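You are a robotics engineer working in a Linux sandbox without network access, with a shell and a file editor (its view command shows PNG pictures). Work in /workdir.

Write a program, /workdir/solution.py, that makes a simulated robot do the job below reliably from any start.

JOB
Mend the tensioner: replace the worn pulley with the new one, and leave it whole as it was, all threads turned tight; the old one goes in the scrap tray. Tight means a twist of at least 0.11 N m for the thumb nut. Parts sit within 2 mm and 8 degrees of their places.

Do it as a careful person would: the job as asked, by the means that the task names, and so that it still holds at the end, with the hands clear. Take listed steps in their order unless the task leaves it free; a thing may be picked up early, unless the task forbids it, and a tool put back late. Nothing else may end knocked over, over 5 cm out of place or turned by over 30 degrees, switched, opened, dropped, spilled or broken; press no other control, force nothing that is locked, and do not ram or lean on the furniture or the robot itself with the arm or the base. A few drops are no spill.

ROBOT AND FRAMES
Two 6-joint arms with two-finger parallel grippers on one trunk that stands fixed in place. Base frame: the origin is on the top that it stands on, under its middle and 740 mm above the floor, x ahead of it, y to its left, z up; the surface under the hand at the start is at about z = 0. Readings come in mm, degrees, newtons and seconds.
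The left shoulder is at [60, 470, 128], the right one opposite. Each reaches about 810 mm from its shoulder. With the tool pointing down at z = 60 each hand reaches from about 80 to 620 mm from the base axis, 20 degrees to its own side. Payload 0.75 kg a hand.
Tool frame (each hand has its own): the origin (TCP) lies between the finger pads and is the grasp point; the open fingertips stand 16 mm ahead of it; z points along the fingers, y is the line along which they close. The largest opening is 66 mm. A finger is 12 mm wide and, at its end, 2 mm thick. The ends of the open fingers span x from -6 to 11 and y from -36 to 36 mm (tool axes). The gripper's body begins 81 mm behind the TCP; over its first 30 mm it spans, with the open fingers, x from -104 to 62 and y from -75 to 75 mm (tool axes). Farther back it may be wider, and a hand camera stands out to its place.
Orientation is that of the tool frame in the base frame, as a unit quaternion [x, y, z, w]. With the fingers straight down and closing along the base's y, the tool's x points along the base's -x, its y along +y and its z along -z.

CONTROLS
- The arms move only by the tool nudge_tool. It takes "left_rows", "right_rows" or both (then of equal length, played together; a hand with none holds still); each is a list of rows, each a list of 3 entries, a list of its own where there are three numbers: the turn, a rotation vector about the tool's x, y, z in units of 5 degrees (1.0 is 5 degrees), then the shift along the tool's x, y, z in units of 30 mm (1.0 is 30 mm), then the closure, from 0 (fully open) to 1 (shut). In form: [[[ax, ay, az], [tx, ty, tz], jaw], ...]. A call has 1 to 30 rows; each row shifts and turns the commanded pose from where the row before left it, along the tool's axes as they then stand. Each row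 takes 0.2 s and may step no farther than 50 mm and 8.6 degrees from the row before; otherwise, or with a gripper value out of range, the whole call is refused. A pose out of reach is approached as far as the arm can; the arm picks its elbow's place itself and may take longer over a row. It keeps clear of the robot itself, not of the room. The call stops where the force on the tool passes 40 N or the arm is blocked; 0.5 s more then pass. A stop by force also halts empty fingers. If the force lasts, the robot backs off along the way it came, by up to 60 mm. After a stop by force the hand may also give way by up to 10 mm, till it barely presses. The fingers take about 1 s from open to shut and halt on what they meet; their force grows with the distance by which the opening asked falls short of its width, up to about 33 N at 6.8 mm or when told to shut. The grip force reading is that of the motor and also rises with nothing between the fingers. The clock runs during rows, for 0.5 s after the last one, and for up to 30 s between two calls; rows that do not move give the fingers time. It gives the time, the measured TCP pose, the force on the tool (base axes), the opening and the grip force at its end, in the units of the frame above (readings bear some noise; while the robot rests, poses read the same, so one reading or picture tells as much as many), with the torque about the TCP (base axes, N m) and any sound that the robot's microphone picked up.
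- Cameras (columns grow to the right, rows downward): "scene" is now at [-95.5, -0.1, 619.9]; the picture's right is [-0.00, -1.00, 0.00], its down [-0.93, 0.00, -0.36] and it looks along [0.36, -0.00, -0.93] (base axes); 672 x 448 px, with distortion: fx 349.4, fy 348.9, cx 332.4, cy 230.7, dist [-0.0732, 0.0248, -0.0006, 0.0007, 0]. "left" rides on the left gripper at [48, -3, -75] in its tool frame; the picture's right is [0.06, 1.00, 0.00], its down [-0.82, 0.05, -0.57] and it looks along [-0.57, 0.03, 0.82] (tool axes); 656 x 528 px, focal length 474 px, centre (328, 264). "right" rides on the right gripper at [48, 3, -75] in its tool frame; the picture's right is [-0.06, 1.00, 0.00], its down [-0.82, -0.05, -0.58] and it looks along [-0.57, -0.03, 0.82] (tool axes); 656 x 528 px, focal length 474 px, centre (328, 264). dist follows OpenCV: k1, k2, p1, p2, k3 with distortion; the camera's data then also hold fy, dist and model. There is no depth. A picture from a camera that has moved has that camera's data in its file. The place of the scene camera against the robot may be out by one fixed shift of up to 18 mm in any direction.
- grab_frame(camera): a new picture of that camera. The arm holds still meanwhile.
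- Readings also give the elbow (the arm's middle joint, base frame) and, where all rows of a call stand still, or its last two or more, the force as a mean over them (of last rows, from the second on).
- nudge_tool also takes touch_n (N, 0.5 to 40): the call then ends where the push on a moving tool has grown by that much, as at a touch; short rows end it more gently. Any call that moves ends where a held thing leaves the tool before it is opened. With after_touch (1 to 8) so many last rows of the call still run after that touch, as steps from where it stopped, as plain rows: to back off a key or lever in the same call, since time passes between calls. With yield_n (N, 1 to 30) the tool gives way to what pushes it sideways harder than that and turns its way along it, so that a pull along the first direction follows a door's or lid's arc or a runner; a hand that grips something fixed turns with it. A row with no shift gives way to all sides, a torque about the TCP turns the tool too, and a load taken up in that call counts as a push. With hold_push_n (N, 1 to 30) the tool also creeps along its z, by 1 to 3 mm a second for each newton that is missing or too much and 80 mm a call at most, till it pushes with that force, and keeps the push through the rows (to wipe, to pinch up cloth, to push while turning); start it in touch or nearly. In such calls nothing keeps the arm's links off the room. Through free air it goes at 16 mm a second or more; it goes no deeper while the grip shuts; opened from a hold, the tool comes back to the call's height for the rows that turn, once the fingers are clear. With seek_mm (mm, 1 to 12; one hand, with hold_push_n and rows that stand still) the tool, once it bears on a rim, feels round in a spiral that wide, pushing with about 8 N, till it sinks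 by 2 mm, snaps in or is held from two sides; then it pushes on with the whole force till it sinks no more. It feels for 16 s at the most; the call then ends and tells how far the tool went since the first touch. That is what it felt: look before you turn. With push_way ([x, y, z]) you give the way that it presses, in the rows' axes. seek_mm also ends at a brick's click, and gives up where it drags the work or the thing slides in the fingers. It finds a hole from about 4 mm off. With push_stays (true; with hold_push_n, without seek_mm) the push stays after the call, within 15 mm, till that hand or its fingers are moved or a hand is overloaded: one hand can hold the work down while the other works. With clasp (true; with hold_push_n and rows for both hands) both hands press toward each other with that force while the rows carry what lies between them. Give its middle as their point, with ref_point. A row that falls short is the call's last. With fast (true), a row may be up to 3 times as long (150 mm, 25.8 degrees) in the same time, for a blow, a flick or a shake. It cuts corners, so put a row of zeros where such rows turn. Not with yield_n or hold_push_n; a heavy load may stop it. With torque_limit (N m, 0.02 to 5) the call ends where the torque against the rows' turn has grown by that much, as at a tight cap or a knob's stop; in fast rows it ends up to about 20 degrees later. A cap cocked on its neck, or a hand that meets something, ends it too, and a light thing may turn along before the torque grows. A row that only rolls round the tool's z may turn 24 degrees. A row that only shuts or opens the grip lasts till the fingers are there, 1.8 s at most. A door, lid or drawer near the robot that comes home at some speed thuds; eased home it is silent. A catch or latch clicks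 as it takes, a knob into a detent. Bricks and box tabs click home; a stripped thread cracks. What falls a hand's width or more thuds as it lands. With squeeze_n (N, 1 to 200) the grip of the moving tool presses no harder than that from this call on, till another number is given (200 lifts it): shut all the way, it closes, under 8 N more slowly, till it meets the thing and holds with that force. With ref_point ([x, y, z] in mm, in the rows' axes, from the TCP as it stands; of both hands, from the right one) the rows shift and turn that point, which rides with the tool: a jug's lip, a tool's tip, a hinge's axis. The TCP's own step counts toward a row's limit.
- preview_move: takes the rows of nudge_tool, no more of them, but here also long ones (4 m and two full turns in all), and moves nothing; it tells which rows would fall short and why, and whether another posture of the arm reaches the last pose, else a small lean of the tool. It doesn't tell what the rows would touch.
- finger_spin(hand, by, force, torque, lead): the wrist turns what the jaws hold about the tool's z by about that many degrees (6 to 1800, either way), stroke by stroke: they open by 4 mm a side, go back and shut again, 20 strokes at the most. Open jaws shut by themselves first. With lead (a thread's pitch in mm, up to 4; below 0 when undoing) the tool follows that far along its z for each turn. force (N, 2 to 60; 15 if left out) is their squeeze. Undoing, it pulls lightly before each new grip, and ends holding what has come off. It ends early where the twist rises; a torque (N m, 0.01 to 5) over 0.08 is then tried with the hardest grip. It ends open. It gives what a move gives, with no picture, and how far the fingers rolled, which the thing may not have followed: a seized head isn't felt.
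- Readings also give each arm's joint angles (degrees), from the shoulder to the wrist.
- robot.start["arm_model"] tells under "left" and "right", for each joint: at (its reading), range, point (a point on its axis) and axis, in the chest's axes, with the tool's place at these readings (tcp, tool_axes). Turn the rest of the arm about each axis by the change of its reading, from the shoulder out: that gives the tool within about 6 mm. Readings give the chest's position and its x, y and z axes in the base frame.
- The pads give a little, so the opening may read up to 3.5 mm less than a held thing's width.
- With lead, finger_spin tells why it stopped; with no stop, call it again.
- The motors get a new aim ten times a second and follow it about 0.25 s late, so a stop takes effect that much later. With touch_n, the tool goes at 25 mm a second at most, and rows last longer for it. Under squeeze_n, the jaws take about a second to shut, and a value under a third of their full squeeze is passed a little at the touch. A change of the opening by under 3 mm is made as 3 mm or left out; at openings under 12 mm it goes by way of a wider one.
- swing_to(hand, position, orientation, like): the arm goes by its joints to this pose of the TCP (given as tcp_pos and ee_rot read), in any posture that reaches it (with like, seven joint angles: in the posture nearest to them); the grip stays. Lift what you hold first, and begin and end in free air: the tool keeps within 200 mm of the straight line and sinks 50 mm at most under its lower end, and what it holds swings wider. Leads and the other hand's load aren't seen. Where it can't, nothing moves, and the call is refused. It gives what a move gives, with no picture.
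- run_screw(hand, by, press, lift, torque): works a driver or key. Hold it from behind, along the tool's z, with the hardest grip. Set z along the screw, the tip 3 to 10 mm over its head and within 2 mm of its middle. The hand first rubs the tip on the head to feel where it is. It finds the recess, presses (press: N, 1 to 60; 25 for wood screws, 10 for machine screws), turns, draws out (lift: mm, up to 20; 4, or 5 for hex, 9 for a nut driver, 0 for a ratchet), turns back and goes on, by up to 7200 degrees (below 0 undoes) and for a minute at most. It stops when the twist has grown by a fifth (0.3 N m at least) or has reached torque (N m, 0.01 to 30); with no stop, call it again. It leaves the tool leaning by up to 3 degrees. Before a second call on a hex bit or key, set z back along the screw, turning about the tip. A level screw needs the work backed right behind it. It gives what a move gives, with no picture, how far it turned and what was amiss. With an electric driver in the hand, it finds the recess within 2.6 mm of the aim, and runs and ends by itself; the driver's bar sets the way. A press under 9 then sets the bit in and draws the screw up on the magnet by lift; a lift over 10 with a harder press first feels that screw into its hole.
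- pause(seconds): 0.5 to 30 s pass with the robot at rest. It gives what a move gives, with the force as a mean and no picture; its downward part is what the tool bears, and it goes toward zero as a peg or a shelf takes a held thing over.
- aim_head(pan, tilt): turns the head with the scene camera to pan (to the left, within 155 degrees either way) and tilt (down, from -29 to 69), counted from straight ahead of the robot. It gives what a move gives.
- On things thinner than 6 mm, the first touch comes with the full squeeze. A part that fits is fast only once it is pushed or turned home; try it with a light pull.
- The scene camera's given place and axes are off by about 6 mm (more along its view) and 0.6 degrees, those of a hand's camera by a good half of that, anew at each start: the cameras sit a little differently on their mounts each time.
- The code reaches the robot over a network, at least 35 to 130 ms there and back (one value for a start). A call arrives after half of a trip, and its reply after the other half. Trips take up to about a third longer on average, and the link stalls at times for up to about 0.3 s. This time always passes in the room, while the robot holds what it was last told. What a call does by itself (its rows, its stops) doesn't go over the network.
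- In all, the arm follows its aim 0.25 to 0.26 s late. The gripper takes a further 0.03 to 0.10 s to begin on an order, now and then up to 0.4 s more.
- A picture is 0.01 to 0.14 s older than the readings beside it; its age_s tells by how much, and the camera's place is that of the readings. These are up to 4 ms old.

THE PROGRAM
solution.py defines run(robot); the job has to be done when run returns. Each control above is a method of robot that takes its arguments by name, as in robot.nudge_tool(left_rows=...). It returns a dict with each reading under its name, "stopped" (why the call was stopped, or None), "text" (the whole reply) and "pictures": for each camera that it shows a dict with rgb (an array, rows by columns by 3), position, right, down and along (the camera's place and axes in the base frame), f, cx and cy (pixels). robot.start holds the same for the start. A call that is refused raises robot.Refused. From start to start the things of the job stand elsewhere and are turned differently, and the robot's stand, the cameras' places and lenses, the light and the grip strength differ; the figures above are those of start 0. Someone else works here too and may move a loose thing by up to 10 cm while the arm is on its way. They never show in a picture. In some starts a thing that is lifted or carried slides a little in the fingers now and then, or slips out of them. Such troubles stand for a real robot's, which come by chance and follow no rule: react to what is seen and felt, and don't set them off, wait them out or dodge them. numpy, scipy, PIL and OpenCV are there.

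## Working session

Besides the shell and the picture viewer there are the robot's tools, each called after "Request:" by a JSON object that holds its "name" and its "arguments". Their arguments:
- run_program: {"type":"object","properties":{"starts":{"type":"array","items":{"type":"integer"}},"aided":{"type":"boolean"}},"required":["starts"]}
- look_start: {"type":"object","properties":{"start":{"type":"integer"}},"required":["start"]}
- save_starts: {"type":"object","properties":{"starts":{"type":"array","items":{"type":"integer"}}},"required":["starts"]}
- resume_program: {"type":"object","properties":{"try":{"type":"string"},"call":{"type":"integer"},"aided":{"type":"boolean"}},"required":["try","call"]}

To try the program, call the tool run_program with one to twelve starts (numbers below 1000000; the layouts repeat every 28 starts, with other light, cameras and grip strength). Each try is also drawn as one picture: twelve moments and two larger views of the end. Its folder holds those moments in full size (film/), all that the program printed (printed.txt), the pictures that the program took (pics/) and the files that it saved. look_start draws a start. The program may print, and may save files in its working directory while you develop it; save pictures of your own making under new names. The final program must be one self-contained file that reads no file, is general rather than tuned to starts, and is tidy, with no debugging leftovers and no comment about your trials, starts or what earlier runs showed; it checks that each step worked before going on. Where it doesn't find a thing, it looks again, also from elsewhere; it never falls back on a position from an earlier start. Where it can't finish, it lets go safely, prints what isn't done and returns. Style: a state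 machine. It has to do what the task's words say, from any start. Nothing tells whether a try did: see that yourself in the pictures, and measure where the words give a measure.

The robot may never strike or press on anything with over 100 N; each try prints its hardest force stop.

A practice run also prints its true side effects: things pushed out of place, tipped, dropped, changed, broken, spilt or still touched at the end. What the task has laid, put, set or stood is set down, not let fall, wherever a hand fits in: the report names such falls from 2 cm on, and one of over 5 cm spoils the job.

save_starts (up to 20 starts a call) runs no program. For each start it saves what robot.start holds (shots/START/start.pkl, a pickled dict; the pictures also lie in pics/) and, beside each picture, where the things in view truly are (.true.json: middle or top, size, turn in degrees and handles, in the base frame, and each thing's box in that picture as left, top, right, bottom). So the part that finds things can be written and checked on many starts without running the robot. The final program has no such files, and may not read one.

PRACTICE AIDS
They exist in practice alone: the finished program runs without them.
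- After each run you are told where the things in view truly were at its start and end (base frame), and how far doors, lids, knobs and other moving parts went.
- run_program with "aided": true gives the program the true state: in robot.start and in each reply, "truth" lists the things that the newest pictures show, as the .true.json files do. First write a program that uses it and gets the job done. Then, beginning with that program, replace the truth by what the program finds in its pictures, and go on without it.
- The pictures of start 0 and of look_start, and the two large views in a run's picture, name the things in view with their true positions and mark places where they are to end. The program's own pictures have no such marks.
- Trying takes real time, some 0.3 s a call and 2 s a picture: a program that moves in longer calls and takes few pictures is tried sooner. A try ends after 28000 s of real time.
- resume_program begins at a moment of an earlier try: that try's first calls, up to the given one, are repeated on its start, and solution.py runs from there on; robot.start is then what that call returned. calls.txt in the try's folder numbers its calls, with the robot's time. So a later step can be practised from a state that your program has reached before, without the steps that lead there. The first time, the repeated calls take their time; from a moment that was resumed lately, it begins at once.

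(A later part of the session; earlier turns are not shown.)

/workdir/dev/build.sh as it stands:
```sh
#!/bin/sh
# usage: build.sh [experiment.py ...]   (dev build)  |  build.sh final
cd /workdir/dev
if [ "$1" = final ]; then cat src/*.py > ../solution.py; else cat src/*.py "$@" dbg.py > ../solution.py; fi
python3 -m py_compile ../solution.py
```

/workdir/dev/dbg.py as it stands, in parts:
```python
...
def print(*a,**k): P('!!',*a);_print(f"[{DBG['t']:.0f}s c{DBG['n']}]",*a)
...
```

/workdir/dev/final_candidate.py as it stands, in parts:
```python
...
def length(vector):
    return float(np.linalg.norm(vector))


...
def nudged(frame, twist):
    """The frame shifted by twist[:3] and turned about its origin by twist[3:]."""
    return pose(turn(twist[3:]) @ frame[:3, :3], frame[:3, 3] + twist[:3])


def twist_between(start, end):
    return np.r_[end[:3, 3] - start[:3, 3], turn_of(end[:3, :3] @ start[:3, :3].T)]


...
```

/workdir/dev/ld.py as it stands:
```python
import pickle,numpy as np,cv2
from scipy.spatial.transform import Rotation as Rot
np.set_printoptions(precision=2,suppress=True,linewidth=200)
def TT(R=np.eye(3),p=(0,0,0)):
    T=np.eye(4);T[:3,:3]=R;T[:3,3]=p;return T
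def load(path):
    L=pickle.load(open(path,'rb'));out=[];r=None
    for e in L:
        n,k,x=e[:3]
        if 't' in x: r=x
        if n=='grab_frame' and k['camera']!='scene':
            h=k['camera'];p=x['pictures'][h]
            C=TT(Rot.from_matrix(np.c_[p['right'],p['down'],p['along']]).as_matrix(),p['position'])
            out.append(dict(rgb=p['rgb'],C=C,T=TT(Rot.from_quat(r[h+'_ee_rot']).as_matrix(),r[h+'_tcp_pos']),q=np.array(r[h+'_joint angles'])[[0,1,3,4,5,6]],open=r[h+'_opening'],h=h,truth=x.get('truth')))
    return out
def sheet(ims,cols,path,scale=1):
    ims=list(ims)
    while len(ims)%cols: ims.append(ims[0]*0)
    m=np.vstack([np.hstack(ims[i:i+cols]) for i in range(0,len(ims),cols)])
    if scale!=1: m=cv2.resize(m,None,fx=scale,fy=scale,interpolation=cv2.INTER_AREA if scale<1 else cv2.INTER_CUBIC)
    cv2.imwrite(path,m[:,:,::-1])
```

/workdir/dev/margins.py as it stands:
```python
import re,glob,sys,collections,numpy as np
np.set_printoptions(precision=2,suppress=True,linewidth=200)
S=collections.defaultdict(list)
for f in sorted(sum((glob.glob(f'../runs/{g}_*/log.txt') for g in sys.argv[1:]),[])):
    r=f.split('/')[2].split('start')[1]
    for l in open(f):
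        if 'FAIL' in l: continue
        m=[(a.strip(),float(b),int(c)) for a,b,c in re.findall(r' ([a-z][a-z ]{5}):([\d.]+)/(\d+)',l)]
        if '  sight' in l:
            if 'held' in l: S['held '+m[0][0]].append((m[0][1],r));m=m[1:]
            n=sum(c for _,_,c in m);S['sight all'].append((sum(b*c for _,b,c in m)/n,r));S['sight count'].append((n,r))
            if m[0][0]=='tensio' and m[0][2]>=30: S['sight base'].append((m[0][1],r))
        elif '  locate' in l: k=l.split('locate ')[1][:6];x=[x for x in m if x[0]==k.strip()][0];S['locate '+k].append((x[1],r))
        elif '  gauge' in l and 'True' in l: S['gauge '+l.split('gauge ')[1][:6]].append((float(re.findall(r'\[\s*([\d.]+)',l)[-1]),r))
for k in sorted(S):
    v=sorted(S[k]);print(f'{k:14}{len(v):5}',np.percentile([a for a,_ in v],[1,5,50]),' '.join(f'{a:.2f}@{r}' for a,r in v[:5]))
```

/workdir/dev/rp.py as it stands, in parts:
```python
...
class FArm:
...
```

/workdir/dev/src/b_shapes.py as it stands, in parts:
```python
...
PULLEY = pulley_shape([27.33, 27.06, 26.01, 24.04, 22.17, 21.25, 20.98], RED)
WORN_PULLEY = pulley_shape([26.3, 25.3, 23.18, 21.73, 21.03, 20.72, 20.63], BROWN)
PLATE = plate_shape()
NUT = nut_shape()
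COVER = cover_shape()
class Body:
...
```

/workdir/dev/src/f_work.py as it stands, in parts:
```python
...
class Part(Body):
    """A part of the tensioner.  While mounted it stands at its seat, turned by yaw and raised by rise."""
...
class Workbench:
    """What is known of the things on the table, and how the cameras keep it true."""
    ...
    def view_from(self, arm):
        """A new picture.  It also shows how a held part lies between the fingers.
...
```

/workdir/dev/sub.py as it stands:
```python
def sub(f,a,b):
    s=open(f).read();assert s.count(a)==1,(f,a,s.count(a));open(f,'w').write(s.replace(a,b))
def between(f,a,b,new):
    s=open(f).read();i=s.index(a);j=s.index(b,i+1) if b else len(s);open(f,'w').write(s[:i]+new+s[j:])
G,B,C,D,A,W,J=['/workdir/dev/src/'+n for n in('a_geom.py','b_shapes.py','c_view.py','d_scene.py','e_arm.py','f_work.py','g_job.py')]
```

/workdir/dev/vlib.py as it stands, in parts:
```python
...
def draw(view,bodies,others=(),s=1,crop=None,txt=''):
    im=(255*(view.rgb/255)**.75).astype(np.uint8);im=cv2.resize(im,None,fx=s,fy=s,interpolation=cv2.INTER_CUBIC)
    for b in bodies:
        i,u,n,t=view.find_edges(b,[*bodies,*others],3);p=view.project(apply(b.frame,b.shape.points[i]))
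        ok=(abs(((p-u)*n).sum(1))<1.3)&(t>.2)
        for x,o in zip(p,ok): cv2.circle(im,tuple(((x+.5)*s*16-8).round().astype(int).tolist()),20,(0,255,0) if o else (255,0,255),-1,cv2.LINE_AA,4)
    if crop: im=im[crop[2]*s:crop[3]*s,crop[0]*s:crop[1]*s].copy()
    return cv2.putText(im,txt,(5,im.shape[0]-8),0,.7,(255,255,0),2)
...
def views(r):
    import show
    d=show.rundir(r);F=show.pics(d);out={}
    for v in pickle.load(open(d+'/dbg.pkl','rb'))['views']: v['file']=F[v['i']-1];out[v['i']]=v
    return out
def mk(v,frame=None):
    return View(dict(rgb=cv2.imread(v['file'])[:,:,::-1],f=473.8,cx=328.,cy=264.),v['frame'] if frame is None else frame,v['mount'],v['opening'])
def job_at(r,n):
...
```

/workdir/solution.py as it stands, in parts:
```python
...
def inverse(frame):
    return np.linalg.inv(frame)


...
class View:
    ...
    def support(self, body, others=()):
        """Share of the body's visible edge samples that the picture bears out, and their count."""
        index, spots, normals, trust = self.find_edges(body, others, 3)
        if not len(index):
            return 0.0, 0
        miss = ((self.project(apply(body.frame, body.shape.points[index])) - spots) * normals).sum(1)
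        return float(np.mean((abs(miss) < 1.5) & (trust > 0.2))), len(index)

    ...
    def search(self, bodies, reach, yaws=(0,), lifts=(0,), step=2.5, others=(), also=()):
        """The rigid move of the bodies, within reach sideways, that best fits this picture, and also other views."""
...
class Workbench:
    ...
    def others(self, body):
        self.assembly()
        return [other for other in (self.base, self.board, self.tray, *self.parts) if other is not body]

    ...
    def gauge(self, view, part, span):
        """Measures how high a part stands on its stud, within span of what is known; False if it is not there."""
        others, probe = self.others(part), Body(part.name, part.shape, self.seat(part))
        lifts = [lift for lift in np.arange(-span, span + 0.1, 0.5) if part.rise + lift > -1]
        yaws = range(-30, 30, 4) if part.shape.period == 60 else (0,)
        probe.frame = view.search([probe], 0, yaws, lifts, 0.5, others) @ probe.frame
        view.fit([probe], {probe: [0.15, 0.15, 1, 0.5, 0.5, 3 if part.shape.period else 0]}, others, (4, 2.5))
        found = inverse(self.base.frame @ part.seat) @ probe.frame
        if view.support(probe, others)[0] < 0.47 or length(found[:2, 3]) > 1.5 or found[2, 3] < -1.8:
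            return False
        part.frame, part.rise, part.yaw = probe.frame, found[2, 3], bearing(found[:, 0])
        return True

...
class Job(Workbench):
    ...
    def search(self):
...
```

```bash
cd /workdir/dev; cat > /tmp/reg.py <<'EOF'
import sys;sys.path.insert(0,'/workdir/dev')
from rp import *
import collections
SH={'worn pulley':WORN_PULLEY,'new pulley':PULLEY,'bearing cover':COVER,'side plate':PLATE,'first thumb nut':NUT,'second thumb nut':NUT}
R=collections.defaultdict(list);W_=[]
for s in (200,201,202,203,204,205,206,208,209):
    for i,v in views(f'030_start{s}').items():
        b=v['seen'].get('worn pulley')
        if b and b['sup'][1]>200: W_.append((b['sup'][0],s,i,v))
        if not v['seen']: continue
        k,b=next(iter(v['seen'].items()))
        if k not in SH or not -3.6<v['opening']-SH[k].width<1 or length(b['rel'][:3,3])>12 or i%2: continue
        a=FArm(v['side']);a.mount=v['mount'];a.opening=v['opening'];a.file=v['file'];a.held=Part(k,SH[k],0,0)
        for tag,off in (('same',[0,0,0,0,0,0]),('slid4',[0,0,-4,0,0,0]),('piv',[1,0,-1,0,14,0])):
            a.grip=a.first_grip=nudged(b['rel'],np.array(off,float));Workbench.view_from(None,a);t=twist_between(b['rel'],a.grip);R[k[:6],tag].append((length(t[:2]),abs(t[2]),length(t[3:5])))
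for k,r in sorted(R.items()): print(k,len(r),'med',np.median(r,0),'90',np.percentile(r,90,axis=0),'max',np.max(r,0))
W_.sort(key=lambda x:x[0]);ims=[];used=set()
for sh,s,i,v in W_:
    if s in used: continue
    used.add(s);w=mk(v,np.eye(4));ims.append(draw(w,[Body('',WORN_PULLEY,v['seen']['worn pulley']['rel'])],crop=(168,488,30,330),txt=f'{s}.{i} {sh:.2f}'))
sheet(ims[:4],4,'/tmp/a.png')
EOF
timeout 570 python3 /tmp/reg.py
```

```text
('bearin', 'piv') 35 med [1.17 2.01 5.34] 90 [1.33 2.41 8.91] max [ 2.17  4.51 10.6 ]
('bearin', 'same') 35 med [0.15 0.29 1.1 ] 90 [0.34 0.66 1.67] max [0.46 0.94 3.25]
('bearin', 'slid4') 35 med [0.3  0.61 1.52] 90 [1.21 2.49 3.57] max [1.59 4.16 4.59]
('first ', 'piv') 41 med [0.38 0.28 1.95] 90 [1.46 1.39 6.15] max [ 3.66  4.33 12.77]
('first ', 'same') 41 med [0.03 0.02 0.11] 90 [0.09 0.08 0.29] max [0.24 0.14 1.18]
('first ', 'slid4') 41 med [0.03 0.02 0.11] 90 [0.09 0.08 0.29] max [0.24 0.14 1.18]
('new pu', 'piv') 28 med [0.03 0.04 0.22] 90 [0.05 0.08 0.44] max [0.12 0.18 0.77]
('new pu', 'same') 28 med [0.   0.   0.01] 90 [0.01 0.01 0.03] max [0.01 0.01 0.07]
('new pu', 'slid4') 28 med [0.03 0.06 0.07] 90 [0.06 0.19 1.  ] max [0.12 0.47 1.31]
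('second', 'piv') 31 med [0.43 0.33 1.65] 90 [1.07 0.82 4.  ] max [1.45 1.61 6.5 ]
('second', 'same') 31 med [0.02 0.02 0.08] 90 [0.05 0.05 0.22] max [0.17 0.19 0.32]
('second', 'slid4') 31 med [0.03 0.02 0.11] 90 [0.27 0.57 0.41] max [0.95 1.29 1.78]
('side p', 'piv') 37 med [0.03 0.08 0.19] 90 [1.5  0.49 1.27] max [1.72 0.55 1.48]
('side p', 'same') 37 med [0.   0.   0.03] 90 [0.01 0.01 0.15] max [0.01 0.03 0.22]
('side p', 'slid4') 37 med [0.   0.   0.04] 90 [0.08 0.15 0.47] max [0.72 0.37 1.26]
('worn p', 'piv') 14 med [0.16 0.17 0.46] 90 [0.55 0.43 1.47] max [ 1.94  0.86 36.05]
('worn p', 'same') 14 med [0.04 0.05 0.08] 90 [0.34 0.49 0.89] max [0.44 0.7  1.04]
('worn p', 'slid4') 14 med [0.04 0.05 0.08] 90 [0.29 0.52 0.82] max [0.34 4.   1.03]
```

View /tmp/a.png

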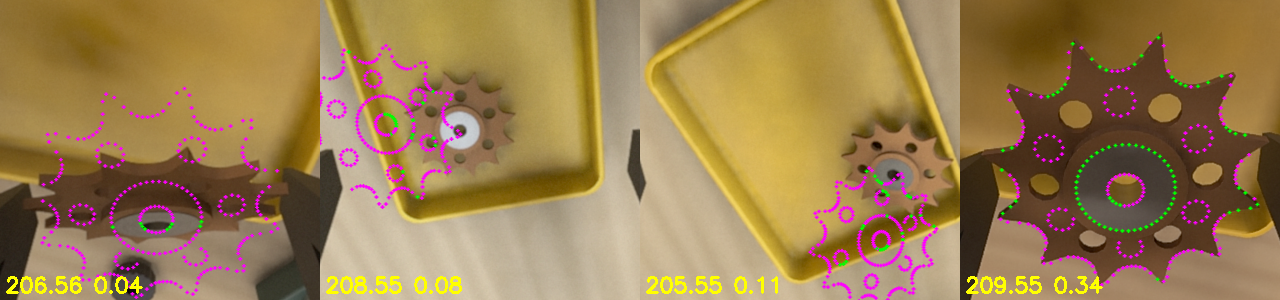

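```bash
cd /workdir/dev; grep -h "gauge worn" ../runs/030_start209/log.txt ../runs/028_start68/log.txt ../runs/029_start78/log.txt | cut -c1-90; python3 - <<'EOF'
from sub import *
sub(W,"yaws = range(-30, 30, 4) if","yaws = range(-30, 30, 3) if")
EOF
cat > /tmp/g.py <<'EOF'
import sys;sys.path.insert(0,'/workdir/dev')
from rp import *
import re
for s in (200,201,202,203,204,206,208,209):
    r=f'030_start{s}';V=views(r)
    for l in open(f'../runs/{r}/log.txt'):
        if 'gauge worn' in l and 'True' in l:
            n,i=map(int,re.search(r'c(\d+) p(\d+)',l).groups());j=job_at(r,n);v=V[i];w=mk(v,j.base.frame@inverse(v['seen']['tensioner']['rel']));j.gauge(w,j.worn,2)
            print(s,l.split('yaw')[1].split()[0],re.findall(r'\[\s*([\d.]+)',l)[-1],'->',round(j.worn.yaw),round(w.support(j.worn,j.others(j.worn))[0],2),end=' | ')
EOF
python3 /tmp/g.py; ./build.sh; timeout 400 python3 mock.py 5 0.03 2>&1 | tail -3; ./build.sh final; awk 'length>120' ../solution.py; md5sum ../solution.py
```

```text
[436s c261 p52]   gauge worn pulley True rise 0.04 yaw -0.4 [  0.91 263.  ]
[439s c263 p53]   gauge worn pulley True rise -0.08 yaw -30.4 [  0.63 257.  ]
[389s c251 p52]   gauge worn pulley True rise 0.03 yaw -0.2 [  0.83 262.  ]
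[391s c253 p53]   gauge worn pulley True rise -0.03 yaw -30.4 [  0.56 248.  ]
[398s c250 p52]   gauge worn pulley True rise 0.09 yaw -0.2 [  0.71 252.  ]
[401s c252 p53]   gauge worn pulley True rise -0.11 yaw 0.7 [  0.58 245.  ]
200 -0.4 0.96 -> 0 0.97 | 200 -0.3 0.78 -> -1 0.78 | 201 -0.4 0.94 -> 0 0.94 | 201 -30.4 0.64 -> 0 0.8 | 202 -0.3 0.81 -> -1 0.82 | 202 -0.7 0.72 -> 0 0.69 | 203 -0.3 0.9 -> 0 0.91 | 203 0.0 0.77 -> 0 0.77 | 204 -0.2 0.82 -> 0 0.8 | 204 -0.8 0.7 -> 0 0.7 | 206 -0.3 0.88 -> 0 0.82 | 206 -0.7 0.74 -> 0 0.73 | 208 -0.2 0.85 -> 0 0.85 | 208 -0.6 0.74 -> 0 0.75 | 209 -0.4 0.91 -> 0 0.92 | 209 -30.4 0.63 -> 0 0.79 | [1451s c1451] Not done: mount the first thumb nut, mount the second thumb nut
[1451s c1451] END
calls 1451 left to do [('first thumb nut', 'MOUNT'), ('second thumb nut', 'MOUNT')]
1891a943bfd31bb8418bbea67edc2834  ../solution.py
```

```bash
cd /workdir; cp solution.py dev/final_candidate.py; rm -rf dev/keep/301
```

```text
(no output)
```

Request:
{"name": "run_program", "arguments": {"starts": [312,313,314,315,316,317,318,319,320,321,330,333]}}

```text
start 312: the program ran to its end; ended at 979 s after 729 calls; force stops 0; side effects: none; picture: runs/034_start312/film.png
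truly, at the start (base frame, mm): tensioner arm middle [142.0, 35.0, 33.0], turned -106.0 degrees; pulley middle [115.0, 208.0, 21.0], turned -95.0 degrees; pulley middle [132.0, 2.0, 45.0], turned -106.0 degrees; cage side plate middle [142.0, 35.0, 55.0], turned -106.0 degrees; thumb nut middle [151.0, 67.0, 64.0], turned -106.0 degrees; thumb nut middle [132.0, 2.0, 64.0], turned -106.0 degrees; worn pulley middle [151.0, 67.0, 45.0], turned -106.0 degrees; scrap tray top [92.0, -147.0, 4.0], turned -92.0 degrees; tensioner leaflet middle [366.0, -27.0, 133.0], turned -82.0 degrees; scrap tray middle [92.0, -147.0, 13.0], turned -92.0 degrees; spare part board middle [115.0, 208.0, 12.0], turned -95.0 degrees; orange t-shirt middle [303.0, -550.0, 30.0], its own corners (two of the hem, then the upper outer ends) [[226.0, -529.0, 2.0], [292.0, -579.0, 5.0], [291.0, -636.0, 1.0], [248.0, -461.0, 1.0]], the middle of its top edge [402.0, -575.0, 9.0], 18% lying open
truly, at the end (base frame, mm): tensioner arm middle [141.0, 35.0, 33.0], turned -106.0 degrees; pulley middle [151.0, 68.0, 45.0], turned -106.0 degrees; pulley middle [132.0, 2.0, 45.0], turned -106.0 degrees; cage side plate middle [142.0, 35.0, 55.0], turned -106.0 degrees; thumb nut middle [151.0, 68.0, 64.0], turned -120.0 degrees; thumb nut middle [132.0, 2.0, 64.0], turned -117.0 degrees; worn pulley middle [90.0, -145.0, 8.0], turned -166.0 degrees; scrap tray top [91.0, -144.0, 4.0], turned -92.0 degrees; orange t-shirt middle [303.0, -550.0, 30.0], its own corners (two of the hem, then the upper outer ends) [[226.0, -529.0, 2.0], [292.0, -579.0, 5.0], [291.0, -636.0, 1.0], [248.0, -461.0, 1.0]], the middle of its top edge [402.0, -575.0, 9.0], 18% lying open; spare part board middle [115.0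, 208.0, 12.0], turned -95.0 degrees; scrap tray middle [91.0, -144.0, 13.0], turned -92.0 degrees; tensioner leaflet middle [366.0, -27.0, 133.0], turned -82.0 degrees
The first thumb nut is tight at 0.25 N m.
The second thumb nut is tight at 0.25 N m.
The tensioner is mended.

start 313: the program ran to its end; ended at 1120 s after 826 calls; force stops 0; side effects: none; picture: runs/034_start313/film.png
truly, at the start (base frame, mm): tensioner arm middle [163.0, -25.0, 33.0], turned -84.0 degrees; pulley middle [121.0, 265.0, 21.0], turned -107.0 degrees; pulley middle [166.0, -59.0, 45.0], turned -84.0 degrees; cage side plate middle [163.0, -25.0, 55.0], turned -84.0 degrees; thumb nut middle [159.0, 8.0, 64.0], turned -84.0 degrees; thumb nut middle [166.0, -59.0, 64.0], turned -84.0 degrees; worn pulley middle [159.0, 8.0, 45.0], turned -84.0 degrees; scrap tray top [137.0, -231.0, 4.0], turned -77.0 degrees; tensioner leaflet middle [390.0, -30.0, 133.0], turned -84.0 degrees; scrap tray middle [137.0, -231.0, 13.0], turned -77.0 degrees; spare part board middle [121.0, 265.0, 12.0], turned -107.0 degrees; orange t-shirt middle [304.0, -550.0, 30.0], its own corners (two of the hem, then the upper outer ends) [[226.0, -529.0, 2.0], [292.0, -579.0, 5.0], [291.0, -636.0, 1.0], [248.0, -461.0, 1.0]], the middle of its top edge [402.0, -575.0, 9.0], 18% lying open
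truly, at the end (base frame, mm): tensioner arm middle [162.0, -26.0, 33.0], turned -84.0 degrees; pulley middle [158.0, 8.0, 45.0], turned -84.0 degrees; pulley middle [166.0, -59.0, 45.0], turned -84.0 degrees; bearing cover middle [166.0, -59.0, 51.0], turned -84.0 degrees; cage side plate middle [162.0, -26.0, 55.0], turned -84.0 degrees; thumb nut middle [159.0, 8.0, 64.0], turned -137.0 degrees; thumb nut middle [166.0, -59.0, 64.0], turned -139.0 degrees; worn pulley middle [137.0, -229.0, 8.0], turned -120.0 degrees; scrap tray top [137.0, -231.0, 4.0], turned -77.0 degrees; orange t-shirt middle [304.0, -550.0, 30.0], its own corners (two of the hem, then the upper outer ends) [[226.0, -529.0, 2.0], [292.0, -579.0, 5.0], [291.0, -636.0, 1.0], [248.0, -461.0, 1.0]], the middle of its top edge [402.0, -575.0, 9.0], 18% lying open; spare part board middle [121.0, 265.0, 12.0], turned -107.0 degrees; scrap tray middle [137.0, -231.0, 13.0], turned -77.0 degrees; tensioner leaflet middle [390.0, -30.0, 133.0], turned -84.0 degrees
The first thumb nut is tight at 0.26 N m.
The second thumb nut is tight at 0.25 N m.
The tensioner is mended.

start 314: the program ran to its end; ended at 909 s after 703 calls; force stops 0; side effects: none; picture: runs/034_start314/film.png
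truly, at the start (base frame, mm): tensioner arm middle [189.0, 71.0, 33.0], turned -82.0 degrees; pulley middle [68.0, 284.0, 21.0], turned -78.0 degrees; pulley middle [194.0, 38.0, 45.0], turned -82.0 degrees; cage side plate middle [189.0, 71.0, 55.0], turned -82.0 degrees; thumb nut middle [185.0, 105.0, 64.0], turned -82.0 degrees; thumb nut middle [194.0, 38.0, 64.0], turned -82.0 degrees; worn pulley middle [185.0, 105.0, 45.0], turned -82.0 degrees; scrap tray top [115.0, -132.0, 4.0], turned -86.0 degrees; tensioner leaflet middle [394.0, 91.0, 133.0], turned -100.0 degrees; scrap tray middle [115.0, -132.0, 13.0], turned -86.0 degrees; spare part board middle [68.0, 284.0, 12.0], turned -78.0 degrees; orange t-shirt middle [304.0, -450.0, 30.0], its own corners (two of the hem, then the upper outer ends) [[226.0, -429.0, 2.0], [292.0, -479.0, 5.0], [291.0, -536.0, 1.0], [248.0, -361.0, 1.0]], the middle of its top edge [402.0, -475.0, 9.0], 18% lying open
truly, at the end (base frame, mm): tensioner arm middle [189.0, 71.0, 33.0], turned -82.0 degrees; pulley middle [184.0, 105.0, 45.0], turned -82.0 degrees; pulley middle [194.0, 38.0, 45.0], turned -82.0 degrees; cage side plate middle [189.0, 72.0, 55.0], turned -82.0 degrees; thumb nut middle [184.0, 105.0, 64.0], turned -130.0 degrees; thumb nut middle [194.0, 38.0, 64.0], turned -143.0 degrees; worn pulley middle [112.0, -131.0, 8.0], turned -84.0 degrees; scrap tray top [113.0, -132.0, 4.0], turned -86.0 degrees; orange t-shirt middle [304.0, -450.0, 30.0], its own corners (two of the hem, then the upper outer ends) [[226.0, -429.0, 2.0], [292.0, -479.0, 5.0], [291.0, -536.0, 1.0], [248.0, -361.0, 1.0]], the middle of its top edge [402.0, -475.0, 9.0], 18% lying open; spare part board middle [68.0,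 284.0, 12.0], turned -78.0 degrees; tensioner leaflet middle [394.0, 91.0, 133.0], turned -100.0 degrees; scrap tray middle [113.0, -132.0, 13.0], turned -86.0 degrees
The first thumb nut is tight at 0.32 N m.
The second thumb nut is tight at 0.27 N m.
The tensioner is mended.

start 315: the program ran to its end; ended at 968 s after 754 calls; force stops 0; side effects: none; picture: runs/034_start315/film.png
truly, at the start (base frame, mm): tensioner arm middle [101.0, 101.0, 33.0], turned -89.0 degrees; pulley middle [152.0, 317.0, 21.0], turned -113.0 degrees; pulley middle [102.0, 67.0, 45.0], turned -89.0 degrees; cage side plate middle [101.0, 101.0, 55.0], turned -89.0 degrees; thumb nut middle [100.0, 135.0, 64.0], turned -89.0 degrees; thumb nut middle [102.0, 67.0, 64.0], turned -89.0 degrees; worn pulley middle [100.0, 135.0, 45.0], turned -89.0 degrees; scrap tray top [137.0, -104.0, 4.0], turned -87.0 degrees; orange t-shirt middle [303.0, -450.0, 30.0], its own corners (two of the hem, then the upper outer ends) [[226.0, -429.0, 2.0], [292.0, -479.0, 5.0], [291.0, -536.0, 1.0], [248.0, -361.0, 1.0]], the middle of its top edge [402.0, -475.0, 9.0], 18% lying open; spare part board middle [152.0, 317.0, 12.0], turned -113.0 degrees
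truly, at the end (base frame, mm): tensioner arm middle [101.0, 102.0, 33.0], turned -89.0 degrees; pulley middle [100.0, 136.0, 45.0], turned -89.0 degrees; pulley middle [102.0, 68.0, 45.0], turned -89.0 degrees; cage side plate middle [101.0, 101.0, 55.0], turned -89.0 degrees; thumb nut middle [100.0, 136.0, 64.0], turned -158.0 degrees; thumb nut middle [102.0, 68.0, 64.0], turned -159.0 degrees; worn pulley middle [137.0, -104.0, 8.0], turned -27.0 degrees; scrap tray top [137.0, -104.0, 4.0], turned -87.0 degrees; orange t-shirt middle [303.0, -450.0, 30.0], its own corners (two of the hem, then the upper outer ends) [[226.0, -429.0, 2.0], [292.0, -479.0, 5.0], [291.0, -536.0, 1.0], [248.0, -361.0, 1.0]], the middle of its top edge [402.0, -475.0, 9.0], 18% lying open; spare part board middle [152.0, 317.0, 12.0], turned -113.0 degrees; scrap tray middle [137.0, -104.0, 13.0], turned -87.0 degrees; tensioner leaflet middle [380.0, 60.0, 133.0], turned -78.0 degrees
The first thumb nut is tight at 0.27 N m.
The second thumb nut is tight at 0.28 N m.
The tensioner is mended.

start 316: the program ran to its end; ended at 1001 s after 772 calls; force stops 0; side effects: none; picture: runs/034_start316/film.png
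truly, at the start (base frame, mm): tensioner arm middle [187.0, 55.0, 33.0], turned -111.0 degrees; pulley middle [112.0, 260.0, 21.0], turned -93.0 degrees; pulley middle [175.0, 23.0, 45.0], turned -111.0 degrees; cage side plate middle [187.0, 55.0, 55.0], turned -111.0 degrees; thumb nut middle [199.0, 87.0, 64.0], turned -111.0 degrees; thumb nut middle [175.0, 23.0, 64.0], turned -111.0 degrees; worn pulley middle [199.0, 87.0, 45.0], turned -111.0 degrees; scrap tray top [91.0, -229.0, 4.0], turned -120.0 degrees; tensioner leaflet middle [385.0, -46.0, 133.0], turned -92.0 degrees; spare part board middle [112.0, 260.0, 12.0], turned -93.0 degrees; scrap tray middle [91.0, -229.0, 13.0], turned -120.0 degrees
truly, at the end (base frame, mm): tensioner arm middle [187.0, 55.0, 33.0], turned -112.0 degrees; pulley middle [199.0, 87.0, 45.0], turned -112.0 degrees; pulley middle [174.0, 24.0, 45.0], turned -112.0 degrees; cage side plate middle [187.0, 55.0, 55.0], turned -112.0 degrees; thumb nut middle [199.0, 87.0, 64.0], turned -163.0 degrees; thumb nut middle [174.0, 24.0, 64.0], turned 178.0 degrees; worn pulley middle [89.0, -230.0, 8.0], turned -45.0 degrees; scrap tray top [88.0, -232.0, 4.0], turned -120.0 degrees; orange t-shirt middle [304.0, -550.0, 30.0], its own corners (two of the hem, then the upper outer ends) [[226.0, -529.0, 2.0], [292.0, -579.0, 5.0], [291.0, -636.0, 1.0], [248.0, -461.0, 1.0]], the middle of its top edge [402.0, -575.0, 9.0], 18% lying open; spare part board middle [112.0, 260.0, 12.0], turned -93.0 degrees; scrap tray middle [88.0, -232.0, 13.0], turned -120.0 degrees; tensioner leaflet middle [385.0, -46.0, 133.0], turned -92.0 degrees
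The first thumb nut is tight at 0.25 N m.
The second thumb nut is tight at 0.24 N m.
The tensioner is mended.

start 317: the program ran to its end; ended at 970 s after 734 calls; force stops 0; side effects: none; picture: runs/034_start317/film.png
truly, at the start (base frame, mm): tensioner arm middle [119.0, 49.0, 33.0], turned -78.0 degrees; pulley middle [105.0, 233.0, 21.0], turned -73.0 degrees; pulley middle [126.0, 16.0, 45.0], turned -78.0 degrees; cage side plate middle [119.0, 49.0, 55.0], turned -78.0 degrees; thumb nut middle [112.0, 82.0, 64.0], turned -78.0 degrees; thumb nut middle [126.0, 16.0, 64.0], turned -78.0 degrees; worn pulley middle [112.0, 82.0, 45.0], turned -78.0 degrees; scrap tray top [139.0, -182.0, 4.0], turned -81.0 degrees; tensioner leaflet middle [387.0, 7.0, 133.0], turned -90.0 degrees; scrap tray middle [139.0, -182.0, 13.0], turned -81.0 degrees; spare part board middle [105.0, 233.0, 12.0], turned -73.0 degrees
truly, at the end (base frame, mm): tensioner arm middle [119.0, 49.0, 33.0], turned -79.0 degrees; pulley middle [113.0, 82.0, 45.0], turned -78.0 degrees; pulley middle [126.0, 16.0, 45.0], turned -79.0 degrees; cage side plate middle [119.0, 49.0, 55.0], turned -79.0 degrees; thumb nut middle [113.0, 82.0, 64.0], turned -164.0 degrees; thumb nut middle [126.0, 16.0, 64.0], turned -154.0 degrees; worn pulley middle [137.0, -180.0, 8.0], turned -125.0 degrees; scrap tray top [137.0, -178.0, 4.0], turned -81.0 degrees; orange t-shirt middle [303.0, -550.0, 30.0], its own corners (two of the hem, then the upper outer ends) [[226.0, -529.0, 2.0], [292.0, -579.0, 5.0], [291.0, -636.0, 1.0], [248.0, -461.0, 1.0]], the middle of its top edge [402.0, -575.0, 9.0], 18% lying open; scrap tray middle [137.0, -178.0, 13.0],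 turned -81.0 degrees; spare part board middle [105.0, 233.0, 12.0], turned -73.0 degrees
The first thumb nut is tight at 0.24 N m.
The second thumb nut is tight at 0.25 N m.
The tensioner is mended.

start 318: the program ran to its end; ended at 1034 s after 769 calls; force stops 0; side effects: none; picture: runs/034_start318/film.png
truly, at the start (base frame, mm): tensioner arm middle [188.0, -42.0, 33.0], turned -111.0 degrees; pulley middle [146.0, 167.0, 21.0], turned -86.0 degrees; pulley middle [176.0, -73.0, 45.0], turned -111.0 degrees; cage side plate middle [188.0, -42.0, 55.0], turned -111.0 degrees; thumb nut middle [200.0, -10.0, 64.0], turned -111.0 degrees; thumb nut middle [176.0, -73.0, 64.0], turned -111.0 degrees; worn pulley middle [200.0, -10.0, 45.0], turned -111.0 degrees; scrap tray top [110.0, -227.0, 4.0], turned -79.0 degrees; tensioner leaflet middle [392.0, -81.0, 133.0], turned -94.0 degrees; spare part board middle [146.0, 167.0, 12.0], turned -86.0 degrees; scrap tray middle [110.0, -227.0, 13.0], turned -79.0 degrees; orange t-shirt middle [303.0, -650.0, 30.0], its own corners (two of the hem, then the upper outer ends) [[226.0, -629.0, 2.0], [292.0, -679.0, 5.0], [291.0, -736.0, 1.0], [248.0, -561.0, 1.0]], the middle of its top edge [402.0, -675.0, 9.0], 18% lying open
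truly, at the end (base frame, mm): tensioner arm middle [188.0, -42.0, 33.0], turned -111.0 degrees; pulley middle [200.0, -10.0, 45.0], turned -51.0 degrees; pulley middle [176.0, -73.0, 45.0], turned -111.0 degrees; cage side plate middle [188.0, -41.0, 55.0], turned -111.0 degrees; thumb nut middle [200.0, -10.0, 64.0], turned -180.0 degrees; thumb nut middle [176.0, -73.0, 64.0], turned 177.0 degrees; worn pulley middle [109.0, -228.0, 8.0], turned -153.0 degrees; scrap tray top [110.0, -227.0, 4.0], turned -79.0 degrees; orange t-shirt middle [303.0, -650.0, 30.0], its own corners (two of the hem, then the upper outer ends) [[226.0, -629.0, 2.0], [292.0, -679.0, 5.0], [291.0, -736.0, 1.0], [248.0, -561.0, 1.0]], the middle of its top edge [402.0, -675.0, 9.0], 18% lying open; scrap tray middle [110.0, -227.0, 13.0], turned -79.0 degrees; spare part board middle [146.0, 168.0, 12.0], turned -86.0 degrees; tensioner leaflet middle [392.0, -81.0, 133.0], turned -94.0 degrees
The first thumb nut is tight at 0.23 N m.
The second thumb nut is tight at 0.23 N m.
The tensioner is mended.

start 319: the program ran to its end; ended at 1067 s after 770 calls; force stops 0; side effects: none; picture: runs/034_start319/film.png
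truly, at the start (base frame, mm): tensioner arm middle [147.0, 7.0, 33.0], turned -81.0 degrees; pulley middle [98.0, 197.0, 21.0], turned -107.0 degrees; pulley middle [152.0, -27.0, 45.0], turned -81.0 degrees; cage side plate middle [147.0, 7.0, 55.0], turned -81.0 degrees; thumb nut middle [142.0, 40.0, 64.0], turned -81.0 degrees; thumb nut middle [152.0, -27.0, 64.0], turned -81.0 degrees; worn pulley middle [142.0, 40.0, 45.0], turned -81.0 degrees; scrap tray top [103.0, -272.0, 4.0], turned -100.0 degrees; tensioner leaflet middle [339.0, -26.0, 133.0], turned -86.0 degrees; scrap tray middle [103.0, -272.0, 13.0], turned -100.0 degrees; spare part board middle [98.0, 197.0, 12.0], turned -107.0 degrees; orange t-shirt middle [303.0, -600.0, 30.0], its own corners (two of the hem, then the upper outer ends) [[226.0, -579.0, 2.0], [292.0, -629.0, 5.0], [291.0, -686.0, 1.0], [248.0, -511.0, 1.0]], the middle of its top edge [402.0, -625.0, 9.0], 18% lying open
truly, at the end (base frame, mm): tensioner arm middle [147.0, 7.0, 33.0], turned -81.0 degrees; pulley middle [142.0, 40.0, 45.0], turned -81.0 degrees; pulley middle [152.0, -27.0, 45.0], turned -82.0 degrees; cage side plate middle [147.0, 6.0, 55.0], turned -81.0 degrees; thumb nut middle [142.0, 40.0, 64.0], turned -141.0 degrees; thumb nut middle [152.0, -27.0, 64.0], turned -160.0 degrees; worn pulley middle [101.0, -270.0, 8.0], turned -118.0 degrees; scrap tray top [101.0, -267.0, 4.0], turned -100.0 degrees; orange t-shirt middle [303.0, -600.0, 30.0], its own corners (two of the hem, then the upper outer ends) [[226.0, -579.0, 2.0], [292.0, -629.0, 5.0], [291.0, -686.0, 1.0], [248.0, -511.0, 1.0]], the middle of its top edge [402.0, -625.0, 9.0], 18% lying open; scrap tray middle [101.0, -267.0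, 13.0], turned -100.0 degrees; spare part board middle [99.0, 196.0, 12.0], turned -107.0 degrees; tensioner leaflet middle [341.0, -24.0, 133.0], turned -87.0 degrees
The first thumb nut is tight at 0.23 N m.
The second thumb nut is tight at 0.33 N m.
The tensioner is mended.

start 320: the program ran to its end; ended at 1085 s after 777 calls; force stops 0; side effects: none; picture: runs/034_start320/film.png
truly, at the start (base frame, mm): tensioner arm middle [148.0, 62.0, 33.0], turned -81.0 degrees; pulley middle [133.0, 248.0, 21.0], turned -97.0 degrees; pulley middle [153.0, 29.0, 45.0], turned -81.0 degrees; cage side plate middle [148.0, 62.0, 55.0], turned -81.0 degrees; thumb nut middle [142.0, 96.0, 64.0], turned -81.0 degrees; thumb nut middle [153.0, 29.0, 64.0], turned -81.0 degrees; worn pulley middle [142.0, 96.0, 45.0], turned -81.0 degrees; scrap tray top [131.0, -249.0, 4.0], turned -100.0 degrees; tensioner leaflet middle [363.0, 40.0, 133.0], turned -84.0 degrees; spare part board middle [133.0, 248.0, 12.0], turned -97.0 degrees; scrap tray middle [131.0, -249.0, 13.0], turned -100.0 degrees
truly, at the end (base frame, mm): tensioner arm middle [148.0, 62.0, 33.0], turned -81.0 degrees; pulley middle [142.0, 96.0, 45.0], turned -140.0 degrees; pulley middle [153.0, 29.0, 45.0], turned -81.0 degrees; cage side plate middle [148.0, 62.0, 55.0], turned -81.0 degrees; thumb nut middle [142.0, 96.0, 64.0], turned -167.0 degrees; thumb nut middle [153.0, 29.0, 64.0], turned -153.0 degrees; worn pulley middle [131.0, -248.0, 8.0], turned -145.0 degrees; scrap tray top [131.0, -244.0, 4.0], turned -100.0 degrees; orange t-shirt middle [304.0, -550.0, 30.0], its own corners (two of the hem, then the upper outer ends) [[226.0, -529.0, 2.0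], [292.0, -579.0, 5.0], [291.0, -636.0, 1.0], [248.0, -461.0, 1.0]], the middle of its top edge [402.0, -575.0, 9.0], 18% lying open; scrap tray middle [131.0, -244.0, 13.0], turned -100.0 degrees; spare part board middle [133.0, 249.0, 12.0], turned -97.0 degrees; tensioner leaflet middle [363.0, 40.0, 133.0], turned -84.0 degrees
The first thumb nut is tight at 0.32 N m.
The second thumb nut is tight at 0.30 N m.
The tensioner is mended.

start 321: the program ran to its end; ended at 1019 s after 781 calls; force stops 0; side effects: none; picture: runs/034_start321/film.png
truly, at the start (base frame, mm): tensioner arm middle [155.0, -1.0, 33.0], turned -110.0 degrees; pulley middle [85.0, 204.0, 21.0], turned -62.0 degrees; pulley middle [143.0, -33.0, 45.0], turned -110.0 degrees; cage side plate middle [155.0, -1.0, 55.0], turned -110.0 degrees; thumb nut middle [166.0, 31.0, 64.0], turned -110.0 degrees; thumb nut middle [143.0, -33.0, 64.0], turned -110.0 degrees; worn pulley middle [166.0, 31.0, 45.0], turned -110.0 degrees; scrap tray top [144.0, -188.0, 4.0], turned -86.0 degrees; tensioner leaflet middle [383.0, -8.0, 133.0], turned -79.0 degrees; scrap tray middle [144.0, -188.0, 13.0], turned -86.0 degrees; spare part board middle [85.0, 204.0, 12.0], turned -62.0 degrees; orange t-shirt middle [304.0, -550.0, 30.0], its own corners (two of the hem, then the upper outer ends) [[226.0, -529.0, 2.0], [292.0, -579.0, 5.0], [291.0, -636.0, 1.0], [248.0, -461.0, 1.0]], the middle of its top edge [402.0, -575.0, 9.0], 18% lying open
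truly, at the end (base frame, mm): tensioner arm middle [154.0, 0.0, 33.0], turned -110.0 degrees; pulley middle [166.0, 32.0, 45.0], turned -50.0 degrees; pulley middle [142.0, -32.0, 45.0], turned -110.0 degrees; cage side plate middle [154.0, 0.0, 55.0], turned -110.0 degrees; thumb nut middle [166.0, 32.0, 64.0], turned 176.0 degrees; thumb nut middle [142.0, -32.0, 64.0], turned 143.0 degrees; worn pulley middle [144.0, -188.0, 8.0], turned -160.0 degrees; scrap tray top [144.0, -188.0, 4.0], turned -86.0 degrees; orange t-shirt middle [304.0, -550.0, 30.0], its own corners (two of the hem, then the upper outer ends) [[226.0, -529.0, 2.0], [292.0, -579.0, 5.0], [291.0, -636.0, 1.0], [248.0, -461.0, 1.0]], the middle of its top edge [402.0, -575.0, 9.0], 18% lying open; scrap tray middle [144.0, -188.0, 13.0], turned -86.0 degrees; spare part board middle [85.0, 204.0, 12.0], turned -62.0 degrees
The first thumb nut is tight at 0.26 N m.
The second thumb nut is tight at 0.22 N m.
The tensioner is mended.

start 330: the program ran to its end; ended at 963 s after 730 calls; force stops 0; side effects: none; picture: runs/034_start330/film.png
truly, at the start (base frame, mm): tensioner arm middle [209.0, 91.0, 33.0], turned -93.0 degrees; pulley middle [148.0, 290.0, 21.0], turned -120.0 degrees; pulley middle [207.0, 57.0, 45.0], turned -93.0 degrees; cage side plate middle [209.0, 91.0, 55.0], turned -93.0 degrees; thumb nut middle [210.0, 125.0, 64.0], turned -93.0 degrees; thumb nut middle [207.0, 57.0, 64.0], turned -93.0 degrees; worn pulley middle [210.0, 125.0, 45.0], turned -93.0 degrees; scrap tray top [143.0, -139.0, 4.0], turned -85.0 degrees; tensioner leaflet middle [397.0, 82.0, 133.0], turned -84.0 degrees; scrap tray middle [143.0, -139.0, 13.0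], turned -85.0 degrees; spare part board middle [148.0, 290.0, 12.0], turned -120.0 degrees; orange t-shirt middle [304.0, -450.0, 30.0], its own corners (two of the hem, then the upper outer ends) [[226.0, -429.0, 2.0], [292.0, -479.0, 5.0], [291.0, -536.0, 1.0], [248.0, -361.0, 1.0]], the middle of its top edge [402.0, -475.0, 9.0], 18% lying open
truly, at the end (base frame, mm): tensioner arm middle [209.0, 91.0, 33.0], turned -93.0 degrees; pulley middle [210.0, 125.0, 45.0], turned -153.0 degrees; pulley middle [207.0, 57.0, 45.0], turned -93.0 degrees; cage side plate middle [208.0, 91.0, 55.0], turned -92.0 degrees; thumb nut middle [210.0, 125.0, 64.0], turned -149.0 degrees; thumb nut middle [207.0, 57.0, 64.0], turned -145.0 degrees; worn pulley middle [143.0, -140.0, 8.0], turned -115.0 degrees; scrap tray top [140.0, -139.0, 4.0], turned -85.0 degrees; orange t-shirt middle [304.0, -450.0, 30.0], its own corners (two of the hem, then the upper outer ends) [[226.0, -429.0, 2.0], [292.0, -479.0, 5.0], [291.0, -536.0, 1.0], [248.0, -361.0, 1.0]], the middle of its top edge [402.0, -475.0, 9.0], 18% lying open; spare part board middle [148.0, 291.0, 12.0], turned -120.0 degrees; tensioner leaflet middle [397.0, 82.0, 133.0], turned -84.0 degrees; scrap tray middle [140.0, -139.0, 13.0], turned -85.0 degrees
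The first thumb nut is tight at 0.22 N m.
The second thumb nut is tight at 0.38 N m.
The tensioner is mended.

start 333: the program ran to its end; ended at 989 s after 777 calls; force stops 0; side effects: none; picture: runs/034_start333/film.png
truly, at the start (base frame, mm): tensioner arm middle [147.0, -79.0, 33.0], turned -50.0 degrees; pulley middle [63.0, 133.0, 21.0], turned -65.0 degrees; pulley middle [169.0, -106.0, 45.0], turned -50.0 degrees; cage side plate middle [147.0, -79.0, 55.0], turned -50.0 degrees; thumb nut middle [125.0, -53.0, 64.0], turned -50.0 degrees; thumb nut middle [169.0, -106.0, 64.0], turned -50.0 degrees; worn pulley middle [125.0, -53.0, 45.0], turned -50.0 degrees; scrap tray top [157.0, -283.0, 4.0], turned -71.0 degrees; scrap tray middle [157.0, -283.0, 13.0], turned -71.0 degrees; orange t-shirt middle [304.0, -600.0, 30.0], its own corners (two of the hem, then the upper outer ends) [[226.0, -579.0, 2.0], [292.0, -629.0, 5.0], [291.0, -686.0, 1.0], [248.0, -511.0, 1.0]], the middle of its top edge [402.0, -625.0, 9.0], 18% lying open; tensioner leaflet middle [381.0, -8.0, 133.0], turned -95.0 degrees
truly, at the end (base frame, mm): tensioner arm middle [147.0, -80.0, 33.0], turned -51.0 degrees; pulley middle [125.0, -54.0, 45.0], turned -50.0 degrees; pulley middle [168.0, -106.0, 45.0], turned -51.0 degrees; bearing cover middle [125.0, -54.0, 51.0], turned -44.0 degrees; bearing cover middle [168.0, -106.0, 51.0], turned -51.0 degrees; cage side plate middle [147.0, -80.0, 55.0], turned -50.0 degrees; thumb nut middle [125.0, -53.0, 64.0], turned -114.0 degrees; thumb nut middle [168.0, -106.0, 64.0], turned -109.0 degrees; worn pulley middle [155.0, -284.0, 8.0], turned -85.0 degrees; scrap tray top [157.0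, -282.0, 4.0], turned -71.0 degrees; orange t-shirt middle [304.0, -600.0, 30.0], its own corners (two of the hem, then the upper outer ends) [[226.0, -579.0, 2.0], [292.0, -629.0, 5.0], [291.0, -686.0, 1.0], [248.0, -511.0, 1.0]], the middle of its top edge [402.0, -625.0, 9.0], 18% lying open; scrap tray middle [157.0, -282.0, 13.0], turned -71.0 degrees; spare part board middle [63.0, 134.0, 12.0], turned -65.0 degrees
The first thumb nut is tight at 0.29 N m.
The second thumb nut is tight at 0.23 N m.
The tensioner is mended.
```

```bash
cd /workdir; md5sum solution.py runs/034_start312/solution.py; grep -c "truth\|pickle\|FAULT\|DBG" solution.py; cd dev; python3 - <<'EOF'
import glob,cv2
from ld import sheet
ims=[]
for d in sorted(glob.glob('../runs/034_*')):
    im=cv2.imread(d+'/film.png')[400:600,960:1280,::-1]
    ims.append(cv2.putText(im.copy(),d[-3:],(14,190),0,.7,(255,255,0),2))
sheet(ims,4,'/tmp/a.png')
EOF
```

```text
1891a943bfd31bb8418bbea67edc2834  solution.py
1891a943bfd31bb8418bbea67edc2834  runs/034_start312/solution.py
0
```

View /tmp/a.png

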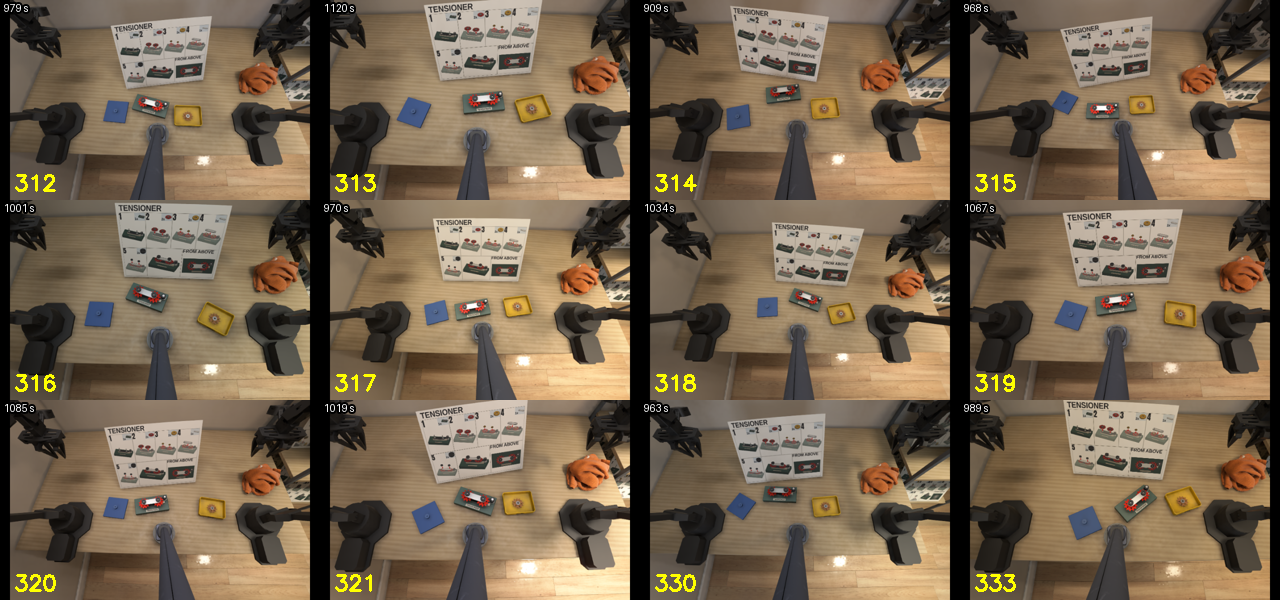

